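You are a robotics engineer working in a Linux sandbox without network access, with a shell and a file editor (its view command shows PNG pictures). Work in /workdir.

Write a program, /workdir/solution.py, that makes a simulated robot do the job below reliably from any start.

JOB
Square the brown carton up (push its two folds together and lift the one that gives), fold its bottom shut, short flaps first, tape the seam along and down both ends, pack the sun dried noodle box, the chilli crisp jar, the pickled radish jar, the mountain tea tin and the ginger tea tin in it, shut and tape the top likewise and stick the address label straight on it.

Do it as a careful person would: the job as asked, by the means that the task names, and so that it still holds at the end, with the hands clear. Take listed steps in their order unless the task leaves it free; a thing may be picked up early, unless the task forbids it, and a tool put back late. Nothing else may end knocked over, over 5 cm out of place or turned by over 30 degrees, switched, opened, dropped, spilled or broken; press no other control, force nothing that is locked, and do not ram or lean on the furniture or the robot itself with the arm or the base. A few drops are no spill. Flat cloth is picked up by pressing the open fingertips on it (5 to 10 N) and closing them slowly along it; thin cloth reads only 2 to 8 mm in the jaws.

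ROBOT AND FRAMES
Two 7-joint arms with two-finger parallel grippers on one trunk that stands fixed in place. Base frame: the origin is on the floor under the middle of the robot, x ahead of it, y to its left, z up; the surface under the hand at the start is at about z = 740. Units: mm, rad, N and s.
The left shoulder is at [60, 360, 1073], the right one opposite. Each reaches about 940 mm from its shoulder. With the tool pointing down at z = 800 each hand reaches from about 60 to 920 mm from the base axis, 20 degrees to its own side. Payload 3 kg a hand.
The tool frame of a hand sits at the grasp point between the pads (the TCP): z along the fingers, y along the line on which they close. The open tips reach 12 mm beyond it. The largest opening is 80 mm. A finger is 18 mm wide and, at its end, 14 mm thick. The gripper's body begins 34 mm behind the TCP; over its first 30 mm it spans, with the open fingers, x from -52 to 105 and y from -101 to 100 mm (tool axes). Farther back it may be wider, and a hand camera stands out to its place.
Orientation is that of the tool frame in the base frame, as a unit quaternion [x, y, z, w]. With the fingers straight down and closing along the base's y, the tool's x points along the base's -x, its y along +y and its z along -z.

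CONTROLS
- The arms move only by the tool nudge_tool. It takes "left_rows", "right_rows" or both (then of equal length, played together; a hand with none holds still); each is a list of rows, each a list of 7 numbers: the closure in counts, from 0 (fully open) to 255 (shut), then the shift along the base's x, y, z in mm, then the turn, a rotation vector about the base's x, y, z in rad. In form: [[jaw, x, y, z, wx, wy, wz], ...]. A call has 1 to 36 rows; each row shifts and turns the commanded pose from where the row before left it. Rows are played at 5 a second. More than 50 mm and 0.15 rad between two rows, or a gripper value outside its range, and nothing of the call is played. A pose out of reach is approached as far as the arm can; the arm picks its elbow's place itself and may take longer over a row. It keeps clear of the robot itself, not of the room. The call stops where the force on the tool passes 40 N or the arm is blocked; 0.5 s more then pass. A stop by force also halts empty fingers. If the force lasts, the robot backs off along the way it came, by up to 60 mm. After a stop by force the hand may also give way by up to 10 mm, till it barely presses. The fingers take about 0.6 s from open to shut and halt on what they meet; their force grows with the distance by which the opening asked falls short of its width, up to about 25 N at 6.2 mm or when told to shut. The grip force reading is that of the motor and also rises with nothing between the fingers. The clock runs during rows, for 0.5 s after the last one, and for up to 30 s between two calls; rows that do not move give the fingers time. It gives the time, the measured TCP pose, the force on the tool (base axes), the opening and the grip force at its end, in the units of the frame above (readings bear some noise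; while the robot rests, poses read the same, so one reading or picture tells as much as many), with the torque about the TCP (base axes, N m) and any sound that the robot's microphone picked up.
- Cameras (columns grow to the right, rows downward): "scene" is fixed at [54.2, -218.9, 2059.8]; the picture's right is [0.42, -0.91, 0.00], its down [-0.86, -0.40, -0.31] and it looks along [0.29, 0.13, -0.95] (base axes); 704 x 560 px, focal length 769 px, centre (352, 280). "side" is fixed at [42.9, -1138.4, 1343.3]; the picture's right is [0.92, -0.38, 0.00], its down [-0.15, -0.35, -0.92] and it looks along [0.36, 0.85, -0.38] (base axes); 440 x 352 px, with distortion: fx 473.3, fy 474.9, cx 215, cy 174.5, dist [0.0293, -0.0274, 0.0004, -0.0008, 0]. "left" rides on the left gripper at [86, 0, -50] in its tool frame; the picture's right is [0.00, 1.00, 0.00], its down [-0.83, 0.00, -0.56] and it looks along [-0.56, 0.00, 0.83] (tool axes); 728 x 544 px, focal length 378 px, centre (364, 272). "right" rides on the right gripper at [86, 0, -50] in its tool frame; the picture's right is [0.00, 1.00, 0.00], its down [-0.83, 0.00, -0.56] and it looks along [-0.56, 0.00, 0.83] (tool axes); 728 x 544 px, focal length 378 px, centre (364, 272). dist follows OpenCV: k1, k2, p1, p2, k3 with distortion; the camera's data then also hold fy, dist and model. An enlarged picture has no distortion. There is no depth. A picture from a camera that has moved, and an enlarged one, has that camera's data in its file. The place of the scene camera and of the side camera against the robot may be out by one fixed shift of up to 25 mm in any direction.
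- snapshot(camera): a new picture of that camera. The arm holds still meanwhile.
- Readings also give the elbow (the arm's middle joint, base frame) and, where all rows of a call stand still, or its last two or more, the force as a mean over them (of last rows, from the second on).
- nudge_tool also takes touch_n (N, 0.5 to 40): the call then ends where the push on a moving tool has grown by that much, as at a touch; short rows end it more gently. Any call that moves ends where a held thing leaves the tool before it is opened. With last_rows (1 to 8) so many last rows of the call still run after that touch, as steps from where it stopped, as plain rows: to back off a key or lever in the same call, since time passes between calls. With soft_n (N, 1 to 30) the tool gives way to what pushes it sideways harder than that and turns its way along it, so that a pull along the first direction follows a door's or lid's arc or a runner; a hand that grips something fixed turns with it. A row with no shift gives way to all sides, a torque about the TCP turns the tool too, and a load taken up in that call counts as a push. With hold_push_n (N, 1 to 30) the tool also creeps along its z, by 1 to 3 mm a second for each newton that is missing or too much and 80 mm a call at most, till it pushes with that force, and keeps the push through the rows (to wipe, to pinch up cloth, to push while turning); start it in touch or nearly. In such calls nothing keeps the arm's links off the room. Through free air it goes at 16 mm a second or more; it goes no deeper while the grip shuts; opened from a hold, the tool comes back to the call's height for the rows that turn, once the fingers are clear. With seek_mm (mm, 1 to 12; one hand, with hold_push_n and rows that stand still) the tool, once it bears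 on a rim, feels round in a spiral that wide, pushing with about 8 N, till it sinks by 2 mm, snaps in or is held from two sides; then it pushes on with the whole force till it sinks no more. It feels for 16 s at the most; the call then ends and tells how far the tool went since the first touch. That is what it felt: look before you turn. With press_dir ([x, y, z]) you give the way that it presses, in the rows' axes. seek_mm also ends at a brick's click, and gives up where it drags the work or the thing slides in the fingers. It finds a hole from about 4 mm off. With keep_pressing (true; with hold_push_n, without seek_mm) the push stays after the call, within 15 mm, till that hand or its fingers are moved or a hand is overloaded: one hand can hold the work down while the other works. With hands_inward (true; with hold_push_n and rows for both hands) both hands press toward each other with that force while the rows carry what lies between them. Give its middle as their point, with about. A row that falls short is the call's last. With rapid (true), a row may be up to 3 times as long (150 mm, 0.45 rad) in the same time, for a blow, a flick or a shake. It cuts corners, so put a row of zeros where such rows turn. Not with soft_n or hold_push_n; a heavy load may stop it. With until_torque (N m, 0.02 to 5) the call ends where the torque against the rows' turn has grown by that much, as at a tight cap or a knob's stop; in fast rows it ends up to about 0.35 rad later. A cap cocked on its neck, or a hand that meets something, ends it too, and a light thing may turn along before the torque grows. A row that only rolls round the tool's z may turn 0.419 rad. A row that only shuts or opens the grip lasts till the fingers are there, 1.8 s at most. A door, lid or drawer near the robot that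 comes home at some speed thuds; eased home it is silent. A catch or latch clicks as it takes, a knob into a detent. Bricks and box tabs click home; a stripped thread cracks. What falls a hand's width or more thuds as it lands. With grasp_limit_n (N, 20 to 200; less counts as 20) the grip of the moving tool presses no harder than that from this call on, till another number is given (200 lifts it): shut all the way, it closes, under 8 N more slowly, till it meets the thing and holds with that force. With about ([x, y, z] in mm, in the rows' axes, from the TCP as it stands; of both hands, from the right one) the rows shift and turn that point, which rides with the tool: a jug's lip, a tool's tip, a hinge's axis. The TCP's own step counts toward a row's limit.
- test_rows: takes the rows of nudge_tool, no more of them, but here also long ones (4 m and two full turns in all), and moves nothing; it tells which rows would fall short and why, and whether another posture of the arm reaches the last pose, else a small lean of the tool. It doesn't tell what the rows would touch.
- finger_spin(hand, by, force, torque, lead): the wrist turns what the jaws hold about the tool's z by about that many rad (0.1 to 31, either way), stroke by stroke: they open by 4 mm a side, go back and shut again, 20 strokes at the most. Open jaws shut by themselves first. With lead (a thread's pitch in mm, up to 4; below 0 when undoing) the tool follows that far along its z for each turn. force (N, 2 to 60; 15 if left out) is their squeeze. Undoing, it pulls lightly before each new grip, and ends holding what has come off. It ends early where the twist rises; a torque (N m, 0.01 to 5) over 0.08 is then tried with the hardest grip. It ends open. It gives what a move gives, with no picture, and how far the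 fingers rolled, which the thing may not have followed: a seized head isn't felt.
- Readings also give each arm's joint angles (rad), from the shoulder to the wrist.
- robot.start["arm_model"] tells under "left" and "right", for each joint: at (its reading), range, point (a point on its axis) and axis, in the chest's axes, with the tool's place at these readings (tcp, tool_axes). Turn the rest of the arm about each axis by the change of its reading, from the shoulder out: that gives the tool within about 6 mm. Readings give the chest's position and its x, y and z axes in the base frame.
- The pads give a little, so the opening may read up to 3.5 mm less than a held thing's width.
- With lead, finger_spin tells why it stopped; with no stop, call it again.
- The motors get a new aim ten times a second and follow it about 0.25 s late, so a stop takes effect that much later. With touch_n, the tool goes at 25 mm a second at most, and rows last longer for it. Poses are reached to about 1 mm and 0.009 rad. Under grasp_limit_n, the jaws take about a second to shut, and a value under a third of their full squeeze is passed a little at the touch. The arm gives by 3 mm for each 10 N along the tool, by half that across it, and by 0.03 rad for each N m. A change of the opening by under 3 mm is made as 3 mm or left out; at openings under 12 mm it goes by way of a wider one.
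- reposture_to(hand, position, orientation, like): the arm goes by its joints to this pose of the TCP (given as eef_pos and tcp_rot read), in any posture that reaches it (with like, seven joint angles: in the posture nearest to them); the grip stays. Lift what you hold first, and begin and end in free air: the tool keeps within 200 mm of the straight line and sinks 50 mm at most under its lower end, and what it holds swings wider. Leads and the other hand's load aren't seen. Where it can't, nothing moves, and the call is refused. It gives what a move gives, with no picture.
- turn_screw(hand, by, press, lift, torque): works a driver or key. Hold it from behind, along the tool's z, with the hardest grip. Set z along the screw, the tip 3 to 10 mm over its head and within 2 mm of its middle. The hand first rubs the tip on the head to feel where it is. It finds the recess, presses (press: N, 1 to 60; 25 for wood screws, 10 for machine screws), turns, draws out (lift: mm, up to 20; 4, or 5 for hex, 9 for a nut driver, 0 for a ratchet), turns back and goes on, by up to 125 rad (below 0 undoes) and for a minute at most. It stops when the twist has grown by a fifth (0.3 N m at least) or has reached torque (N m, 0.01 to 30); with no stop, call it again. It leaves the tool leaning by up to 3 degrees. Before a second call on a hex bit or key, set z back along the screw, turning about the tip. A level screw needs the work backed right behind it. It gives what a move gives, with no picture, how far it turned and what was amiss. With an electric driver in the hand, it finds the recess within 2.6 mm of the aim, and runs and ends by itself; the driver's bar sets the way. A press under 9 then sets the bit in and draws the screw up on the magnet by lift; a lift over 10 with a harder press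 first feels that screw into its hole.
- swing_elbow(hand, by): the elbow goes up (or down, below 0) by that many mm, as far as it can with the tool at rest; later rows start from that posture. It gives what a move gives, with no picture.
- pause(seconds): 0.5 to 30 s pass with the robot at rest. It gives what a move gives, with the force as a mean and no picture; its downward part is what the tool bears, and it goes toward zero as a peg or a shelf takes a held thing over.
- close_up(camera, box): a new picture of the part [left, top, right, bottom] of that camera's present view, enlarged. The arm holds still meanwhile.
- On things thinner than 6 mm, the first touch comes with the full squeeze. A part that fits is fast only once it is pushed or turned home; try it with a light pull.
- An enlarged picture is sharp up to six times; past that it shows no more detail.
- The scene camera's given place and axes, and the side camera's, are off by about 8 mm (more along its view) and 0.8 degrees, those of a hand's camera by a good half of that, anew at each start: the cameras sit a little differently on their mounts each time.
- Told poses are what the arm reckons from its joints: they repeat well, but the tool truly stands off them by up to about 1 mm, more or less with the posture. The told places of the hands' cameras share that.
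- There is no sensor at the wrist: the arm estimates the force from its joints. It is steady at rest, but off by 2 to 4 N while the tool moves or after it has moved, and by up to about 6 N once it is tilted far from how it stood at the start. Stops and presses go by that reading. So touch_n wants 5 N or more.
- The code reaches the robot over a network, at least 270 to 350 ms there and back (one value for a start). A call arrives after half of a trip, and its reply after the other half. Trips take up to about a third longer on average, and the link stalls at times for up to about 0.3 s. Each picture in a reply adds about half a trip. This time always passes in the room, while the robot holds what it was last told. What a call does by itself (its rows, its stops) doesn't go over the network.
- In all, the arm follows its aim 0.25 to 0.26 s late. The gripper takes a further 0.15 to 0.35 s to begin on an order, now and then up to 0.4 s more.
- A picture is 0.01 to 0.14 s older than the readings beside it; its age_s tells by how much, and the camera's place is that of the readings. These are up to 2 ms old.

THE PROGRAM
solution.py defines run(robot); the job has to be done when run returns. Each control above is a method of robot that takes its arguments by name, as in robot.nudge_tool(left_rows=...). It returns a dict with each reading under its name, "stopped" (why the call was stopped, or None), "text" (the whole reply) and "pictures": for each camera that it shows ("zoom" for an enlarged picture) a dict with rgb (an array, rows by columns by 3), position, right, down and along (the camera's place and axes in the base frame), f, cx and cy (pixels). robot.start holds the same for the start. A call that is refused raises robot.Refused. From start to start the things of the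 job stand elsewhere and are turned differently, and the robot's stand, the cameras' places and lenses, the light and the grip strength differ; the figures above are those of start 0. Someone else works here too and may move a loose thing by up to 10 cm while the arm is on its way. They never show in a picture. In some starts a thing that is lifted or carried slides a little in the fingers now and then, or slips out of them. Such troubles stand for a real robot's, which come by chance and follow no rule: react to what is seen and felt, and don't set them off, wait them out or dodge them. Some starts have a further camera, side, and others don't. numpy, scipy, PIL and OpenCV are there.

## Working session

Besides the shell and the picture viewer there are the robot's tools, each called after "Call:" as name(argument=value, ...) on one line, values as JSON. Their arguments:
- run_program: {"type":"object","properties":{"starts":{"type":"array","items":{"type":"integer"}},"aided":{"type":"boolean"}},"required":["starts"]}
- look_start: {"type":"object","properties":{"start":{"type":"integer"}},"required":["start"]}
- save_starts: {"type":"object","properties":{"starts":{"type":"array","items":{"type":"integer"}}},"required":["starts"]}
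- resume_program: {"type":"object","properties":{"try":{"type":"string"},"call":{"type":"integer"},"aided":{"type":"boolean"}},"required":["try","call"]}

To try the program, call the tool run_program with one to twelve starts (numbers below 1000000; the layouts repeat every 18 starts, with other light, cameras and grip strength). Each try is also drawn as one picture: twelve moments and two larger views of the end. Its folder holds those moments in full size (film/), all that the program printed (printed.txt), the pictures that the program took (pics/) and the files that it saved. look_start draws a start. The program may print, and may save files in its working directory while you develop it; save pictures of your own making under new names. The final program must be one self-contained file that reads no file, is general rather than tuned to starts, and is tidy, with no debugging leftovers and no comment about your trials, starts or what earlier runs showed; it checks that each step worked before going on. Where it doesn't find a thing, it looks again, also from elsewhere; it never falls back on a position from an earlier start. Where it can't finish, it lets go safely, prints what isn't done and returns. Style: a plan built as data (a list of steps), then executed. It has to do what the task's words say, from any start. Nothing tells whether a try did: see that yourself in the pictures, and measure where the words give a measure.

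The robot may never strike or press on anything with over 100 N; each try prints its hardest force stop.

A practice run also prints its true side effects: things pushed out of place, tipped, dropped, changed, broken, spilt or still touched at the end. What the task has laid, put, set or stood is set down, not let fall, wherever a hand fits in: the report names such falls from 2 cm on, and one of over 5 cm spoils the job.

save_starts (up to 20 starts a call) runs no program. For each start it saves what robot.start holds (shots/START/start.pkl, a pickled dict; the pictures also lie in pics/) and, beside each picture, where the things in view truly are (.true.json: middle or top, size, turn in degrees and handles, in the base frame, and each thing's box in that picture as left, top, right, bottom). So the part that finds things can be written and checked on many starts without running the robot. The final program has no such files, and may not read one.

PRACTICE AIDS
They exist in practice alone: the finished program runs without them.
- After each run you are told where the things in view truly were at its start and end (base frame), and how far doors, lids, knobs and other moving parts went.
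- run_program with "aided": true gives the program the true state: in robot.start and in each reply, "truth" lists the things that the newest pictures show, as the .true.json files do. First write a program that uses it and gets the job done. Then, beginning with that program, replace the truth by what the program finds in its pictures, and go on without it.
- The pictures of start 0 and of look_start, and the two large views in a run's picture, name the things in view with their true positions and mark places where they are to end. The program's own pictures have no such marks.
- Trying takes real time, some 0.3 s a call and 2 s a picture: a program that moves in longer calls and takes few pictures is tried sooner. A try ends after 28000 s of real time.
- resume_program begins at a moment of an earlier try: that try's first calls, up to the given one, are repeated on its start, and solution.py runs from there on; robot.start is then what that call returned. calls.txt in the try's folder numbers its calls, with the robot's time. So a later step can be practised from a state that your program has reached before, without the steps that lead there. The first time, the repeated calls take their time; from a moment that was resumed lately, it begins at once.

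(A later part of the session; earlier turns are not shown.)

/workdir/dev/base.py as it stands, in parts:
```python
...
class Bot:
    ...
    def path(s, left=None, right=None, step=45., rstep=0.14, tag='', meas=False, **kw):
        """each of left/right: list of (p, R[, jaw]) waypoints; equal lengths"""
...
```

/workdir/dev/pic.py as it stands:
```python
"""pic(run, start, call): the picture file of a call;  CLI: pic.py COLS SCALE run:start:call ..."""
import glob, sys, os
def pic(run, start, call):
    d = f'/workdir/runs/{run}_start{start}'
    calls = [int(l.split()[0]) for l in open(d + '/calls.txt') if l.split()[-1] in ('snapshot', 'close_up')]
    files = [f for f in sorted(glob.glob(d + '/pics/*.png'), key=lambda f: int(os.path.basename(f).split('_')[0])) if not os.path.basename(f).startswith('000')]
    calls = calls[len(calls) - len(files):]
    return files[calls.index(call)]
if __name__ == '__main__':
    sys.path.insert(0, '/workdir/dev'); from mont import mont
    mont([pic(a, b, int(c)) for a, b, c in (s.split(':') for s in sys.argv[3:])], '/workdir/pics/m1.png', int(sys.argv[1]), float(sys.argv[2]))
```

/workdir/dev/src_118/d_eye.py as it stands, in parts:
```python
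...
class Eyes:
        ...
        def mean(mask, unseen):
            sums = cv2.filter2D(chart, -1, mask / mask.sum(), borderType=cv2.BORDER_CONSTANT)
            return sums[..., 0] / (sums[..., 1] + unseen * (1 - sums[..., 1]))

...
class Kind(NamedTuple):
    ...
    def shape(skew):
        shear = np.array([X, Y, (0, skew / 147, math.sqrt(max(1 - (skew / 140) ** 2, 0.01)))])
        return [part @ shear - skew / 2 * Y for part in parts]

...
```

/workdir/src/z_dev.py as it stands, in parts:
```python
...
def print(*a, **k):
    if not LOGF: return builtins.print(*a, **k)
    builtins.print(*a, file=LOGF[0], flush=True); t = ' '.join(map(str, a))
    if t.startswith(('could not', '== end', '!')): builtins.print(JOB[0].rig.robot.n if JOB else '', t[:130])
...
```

```bash
cd /workdir; cp -r src dev/src_121; awk '/== 22 /,0' runs/121_start139/log.txt | grep -B30 -A14 "^could" | cut -c1-130; awk '/== 22 /,/== 23/' runs/121_start139/log.txt | grep "carton \["; awk '/== 24 /,0' runs/121_start143/log.txt | grep -v "w[0-9]* \[" | cut -c1-100
cat > dev/ends.py <<'E'
"""ends.py RUN START...: the two hand views after the bottom tape and the last two"""
import sys; sys.path.insert(0,'/workdir/dev')
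from pic import pic
import cv2,numpy as np,re,os
run=sys.argv[1]; rows=[]
for s in sys.argv[2:]:
    d=f'/workdir/runs/{run}_start{s}'
    calls=[int(l.split()[0]) for l in open(d+'/calls.txt') if 'snapshot' in l]
    ims={c:cv2.imread(pic(run,s,c)) for c in calls}
    dark=[k for k,c in enumerate(calls) if (ims[c][:150].mean(2)<25).mean()>0.55]
    pick=calls[dark[0]+1:dark[0]+3]+calls[-2:]
    row=[]
    for c in pick:
        h,w=ims[c].shape[:2]; row.append(cv2.resize(ims[c][h//2-125:h//2+115,w//2-150:w//2+150],(350,280)))
    cv2.putText(row[0],s,(4,18),0,.6,(0,255,255),2); rows.append(np.hstack(row))
cv2.imwrite('/workdir/pics/m1.png',np.vstack(rows))
E
python3 dev/ends.py 121 138 139 140 143
```

```text
809 r [ 458 -448  918] F[ 1 -1  2] w80
811 r [ 463 -450  823] F[ 2 -1  1] w50
812 r [ 463 -450  768] F[2 0 2] w50
813 r [ 463 -450  768] F[2 0 2] w22
814 r [ 463 -450  868] F[ 1 -1 -3] w22
816 r [ 463 -450 1089] F[ 2 -1 -2] w22
818 r [ 463 -451 1089] F[ 1 -1 -2] w22
820 r [ 310 -550 1170] F[ 4 -2 -2] w22 [-0.2 -0.9 -0.4  2.5 -0.3  1.5 -0.4]
821 l [ 414  476 1503] F[-2  1  0] w79 [-0.5 -0.6  0.2  1.7 -0.2  1.5 -0.7]
822 l [ 456  355 1631] F[-1 -1 -1] w79 [-0.8 -0.4  0.6  1.2 -0.2  1.6 -0.9]
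823 l [ 490  -76 1442] F[-1  0  1] w79 [-1.2 -0.7  1.4  1.   0.2  1.6 -0.9]
824 l [ 406 -307 1089] F[-1  1  1] w79 [-1.6 -0.9  2.2  0.9  0.7  1.6 -0.9]
825 l [ 406 -307 1091] F[-1  1  0] w79
826 l [ 406 -307 1005] F[-1  1  0] w79
827 l [ 406 -307  925] F[-1  1  0] w79
828 l [ 406 -307  866] F[-1  0  7] w50
829 l [ 408 -301  859] F[-1 -1  6] w50
830 l [ 408 -301  856] F[-2  3  8] w49
831 r [ 365 -362 1492] F[ 1  0 -2] w22 [-0.  -0.7  0.   1.7 -0.1  1.7 -0.2]
832 r [ 270 -191 1625] F[ 2  0 -2] w22 [ 0.  -0.7  0.3  1.3  0.1  1.8 -0.1]
833 r [ 474  -83 1293] F[ 1 -4 -2] w22 [0.1 0.1 0.3 1.4 0.4 2.  0.6]
834 r [ 450  -26 1090] F[ 5 -5 -6] w22 [0.3 0.6 0.2 1.4 0.6 2.2 1. ]
836 r [ 450  -26 1090] F[ 5 -4 -6] w22
837 r [ 451  -26 1053] F[ 5 -6 -5] w22
838 r [456   7 936] F[ 5 -5 -4] w22
839 r [452 -11 966] F[ 6  1 -4] w23 heard: rip, rip
840 r [ 447  -40 1021] F[ 2 -4 -6] w22
841 r [ 438 -105 1024] F[ 4 -2  8] w22 heard: rip
842 l [ 407 -301  887] F[0 2 0] w50
843 l [ 300 -265  895] F[-3  0  1] w50 stopped in row 6 (left hand): the arm was blocked (arm near the other arm); the commanded p
could not tape the top: stopped in row 6 (left hand): the arm was blocked (arm near the other arm); the commanded pose is now the 
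   at {'l': ([300.0, -265.0, 895.0], 49.7), 'r': ([437.0, -105.0, 1024.0], 22.1)}
844 SNAP 
845 r [ 438 -105 1024] F[ 3 -4 -6] w22
847 r [ 438 -106 1090] F[ 4 -5 -4] w22
848 r [ 388 -195 1480] F[ 2 -1 -2] w22 [ 0.  -0.4  0.2  1.5  0.2  1.9  0.1] heard: snap
849 r [ 270 -216 1603] F[ 1  0 -3] w22 [-0.  -0.7  0.3  1.4  0.   1.8 -0.2]
850 r [ 348 -511 1301] F[ 1 -2 -3] w22 [-0.1 -0.8 -0.2  2.2 -0.2  1.5 -0.3]
REFUSED reposture_to it found no way there; nothing moved
851 l [ 302 -265 1090] F[-1 -1  1] w50
852 l [ 506    8 1114] F[-2  0  0] w50 [-0.7 -0.4  1.4  2.1  0.1  0.9 -0.1]
853 l [ 492  311 1220] F[-1  1  0] w50 [-0.4 -0.6  0.6  2.3 -0.1  1.1 -0.2]
854 l [ 342  526 1196] F[-2  1  0] w50 [-0.2 -0.8 -0.2  2.5 -0.2  1.4 -0.3]
855 l [ 310  550 1170] F[-2  0  0] w50 [-0.2 -0.8 -0.4  2.5 -0.3  1.5 -0.4]
856 r [ 310 -550 1170] F[ 2 -2 -2] w22 [-0.2 -0.9 -0.3  2.5 -0.3  1.5 -0.4]
875 carton [ 416.7 -237.6   -9. ] -> [ 416.4 -238.2   -9.1  -88.3  -87.   -44.2  -86.1] s0.87 
947 carton [ 416.4 -238.2   -9.1] -> [ 416.6 -238.2   -9.3  -90.8  -89.9  -85.6  -83. ] s0.88 
== 24 stick it on the lid (call 911)
    score 0.11 #1
916 l [ 480 -240 1090] F[-3 -2  0] w0
917 l [ 480 -240  990] F[-2  0  0] w0
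918 l [ 480 -240  935] F[-3 -1  0] w0
919 l [ 497 -217  867] F[-5 -4  1] w0
923 r [ 416 -326 1089] F[ 0 -2 -2] w80
924 r [ 416 -326  930] F[-1 -2 -2] w22
925 r [ 455 -274  866] F[-1 -2 -2] w22
926 r [ 455 -274  855] F[-1 -2  0] w22
927 l [ 498 -216  867] F[-3 -2  0] w12
928 l [ 515 -194  868] F[-4 -2  0] w12
929 l [ 522 -184  920] F[-2 -1  0] w12
930 r [ 416 -325  931] F[-1 -2 -3] w22
931 l [ 522 -183 1090] F[-3  0  0] w12
932 r [ 415 -325 1090] F[-1 -2 -2] w22
== 25 press it down (call 932)
939 l [ 345 -111 1136] F[-1  0  0] w80
943 r [ 345 -348 1136] F[0 0 0] w80
944 carton [ 444.3 -229.6  -36.8] -> [ 445.2 -228.2  -36.8  -90.4  -90.1  -90.6  -87.2] s0.83 
951 l [ 469 -251 1090] F[-2 -1  0] w80
952 l [ 470 -251  914] F[-1  0  0] w0
953 l [ 470 -251  860] F[0 0 1] w0
954 l [ 494 -219  855] F[-3  2  9] w0
955 l [ 494 -220  860] F[ 0  0 -1] w0
956 l [ 470 -251  860] F[-1 -1  0] w32
957 l [ 494 -220  854] F[-4 -1  9] w31
958 l [ 495 -220  860] F[-1 -1  0] w32
959 l [ 494 -220 1090] F[-1 -1  0] w32
964 l [ 346 -109 1137] F[-2 -1  1] w80
968 r [ 346 -347 1136] F[ 1  0 -1] w80
969 carton [ 445.2 -228.2  -36.8] -> [ 445.6 -228.3  -36.8  -90.2  -90.1  -90.8  -88.2] s0.83 
== 26 take the hands away (call 969)
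971 SNAP 
== end (call 971)
```

View /workdir/pics/m1.png

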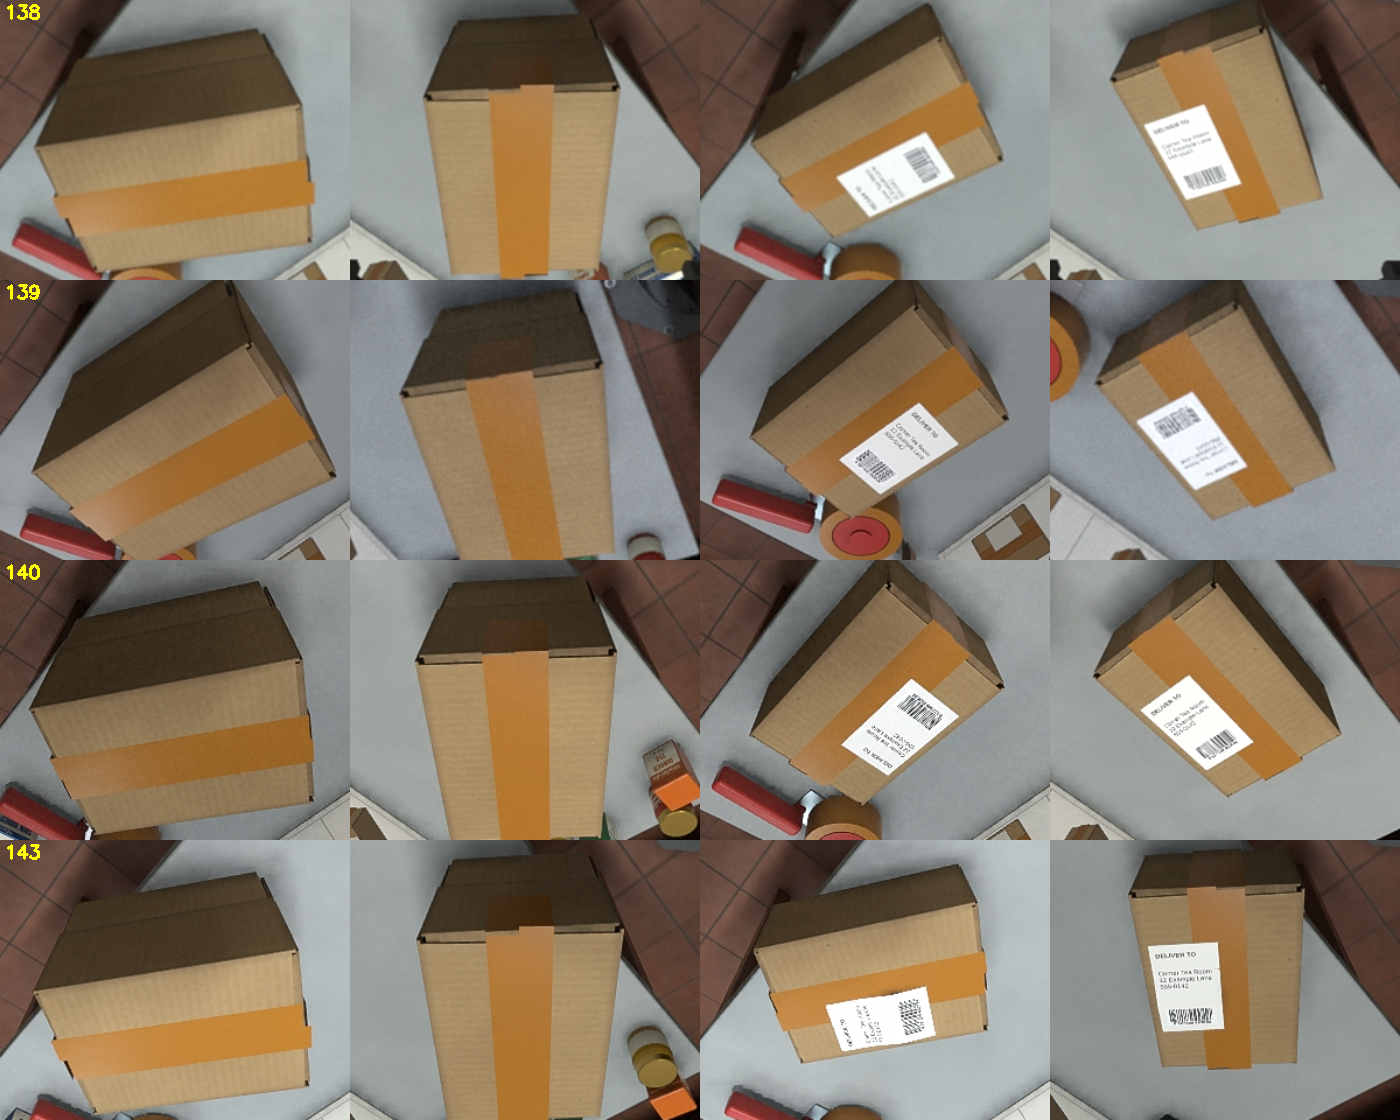

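```bash
cd /workdir; python3 - <<'E'
import sys; sys.path.insert(0,'/workdir/dev')
from pic import pic
import cv2,numpy as np
calls=[int(l.split()[0]) for l in open('/workdir/runs/121_start143/calls.txt') if 'snapshot' in l][-4:]
ims=[cv2.imread(pic('121','143',c)) for c in calls]
a=[cv2.resize(i[260:350,290:410],None,fx=5,fy=5,interpolation=cv2.INTER_CUBIC) for i in ims[::2]]
z=cv2.imread(pic('121','143',971)); print(z.shape)
cv2.imwrite('/workdir/pics/m1.png',np.hstack(a))
E
for s in 138 139 140; do awk '/== 24 /,/== 25/' runs/121_start$s/log.txt | grep -v "w[0-9]* \[" | cut -c1-100 | sed -n '4,13p' | tr '\n' ';'; echo; done; grep -h cpu runs/121*/log.txt | tr '\n' ' '
```

```text
(351, 440, 3)
810 l [ 435 -155  990] F[0 1 0] w0;811 l [ 436 -155  934] F[-2  0  0] w0;812 l [ 445 -128  866] F[-1 -3  0] w0;816 r [ 400 -254 1089] F[-1 -1  0] w80;817 r [ 400 -255  931] F[-1 -2 -1] w22;818 r [ 422 -193  865] F[ 0 -1  0] w22;819 r [ 422 -194  856] F[ 0  0 -1] w22;820 l [ 447 -127  867] F[0 0 0] w12;821 l [ 456 -100  868] F[-1  1  1] w12;822 l [460 -88 920] F[-1 -1  0] w12;
966 r [ 449 -257  935] F[ 1 -2  2] w0;967 r [ 444 -285  866] F[3 0 2] w0;971 l [ 466 -152 1090] F[-1  1  0] w80;972 l [ 466 -152  932] F[-2  1  0] w22;973 l [ 455 -216  866] F[-1  0 -1] w22;974 l [ 455 -217  855] F[-2  0  0] w22;975 r [ 444 -286  867] F[ 1 -2  2] w12;976 r [ 440 -314  867] F[ 1 -1  0] w12;977 r [ 438 -327  921] F[ 2 -1  1] w12;978 l [ 466 -151  932] F[-1 -1 -1] w22;
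815 l [ 459 -185  935] F[ 1 -1  0] w0;816 l [ 460 -157  866] F[ 0 -4  1] w0;820 r [ 457 -292 1090] F[ 3 -1 -2] w80;821 r [ 456 -292  932] F[ 2  0 -1] w22;822 r [ 458 -227  866] F[ 2 -1 -1] w22;823 r [ 458 -228  855] F[ 2 -1 -1] w22;824 l [ 460 -157  867] F[ 0 -2  2] w12;825 l [ 460 -129  867] F[-1 -1  1] w12;826 l [ 460 -116  920] F[-2 -2  3] w12;827 r [ 456 -293  931] F[ 1 -1 -1] w22;
   cpu 79    cpu 62    cpu 87    cpu 68    cpu 228    cpu 103    cpu 84    cpu 65    cpu 66    cpu 73    cpu 76    cpu 191 
```

View /workdir/pics/m1.png

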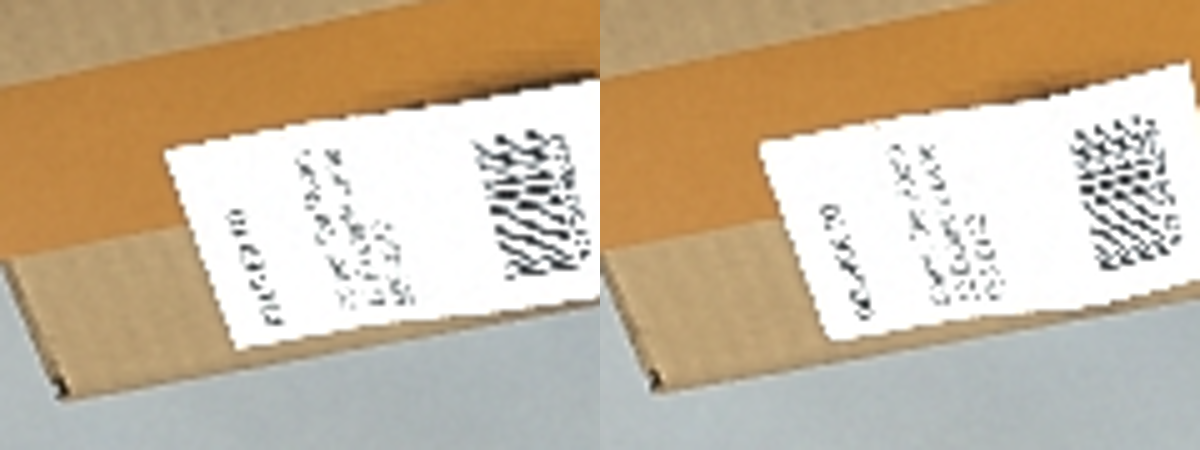

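```bash
cd /workdir; ls; wc -l src/*; cat dev/mk.py; ls runs | tail -5
```

```text
dev
pics
runs
shots
solution.py
src
start0
   141 src/a_core.py
    93 src/b_arm.py
   274 src/c_rig.py
   308 src/d_eye.py
   341 src/e_carton.py
   276 src/g_job.py
   526 src/h_steps.py
    30 src/i_run.py
   133 src/z_dev.py
  2122 total
"""mk.py SPECS LAST [TAIL]: builds solution.py from src/ with the development tail; SPECS = - or RUN:START:STEP,..."""
import sys, glob, pickle, json, numpy as np
specs, last = sys.argv[1], int(sys.argv[2])
st = pickle.load(open('/workdir/shots/0/start.pkl', 'rb'))
states = {}
for spec in specs.split(',') if specs != '-' else []:
    run, start, first = spec.split(':'); folder = f'/workdir/runs/{run}_start{start}'
    state = open(f'{folder}/state{int(first):02d}.pkl', 'rb').read(); n = pickle.loads(state)[-1]
    t = [float(l.split()[1]) for l in open(f'{folder}/calls.txt') if l.split()[0] == str(n)][0]
    cams = {}
    for c in ('side', 'scene'):
        for f in sorted(glob.glob(f'/workdir/runs/*_start{start}/pics/000_{c}.json'))[:1]:
            p = json.load(open(f)); import cv2
            cams[c] = {**{k: p[k] for k in ('position', 'right', 'down', 'along', 'f', 'cx', 'cy')}, 'shape': cv2.imread(f[:-4] + 'png').shape[:2]}
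    states[t] = state, int(first), cams; print(folder.split('/')[-1], 'call', n, 't', t, list(cams))
s = ''.join(open(f).read() for f in sorted(glob.glob('/workdir/src/*.py')))
s += 'ARM0 = %r\nSTATES = %r\n' % ({'arm_model': st['arm_model']}, states)
s += open(sys.argv[3]).read() if len(sys.argv) > 3 else 'def run(robot):\n    steps(begin(robot), last=%d)\n' % last
open('/workdir/solution.py', 'w').write(s)
120_start137
121_start138
121_start139
121_start140
121_start143
```

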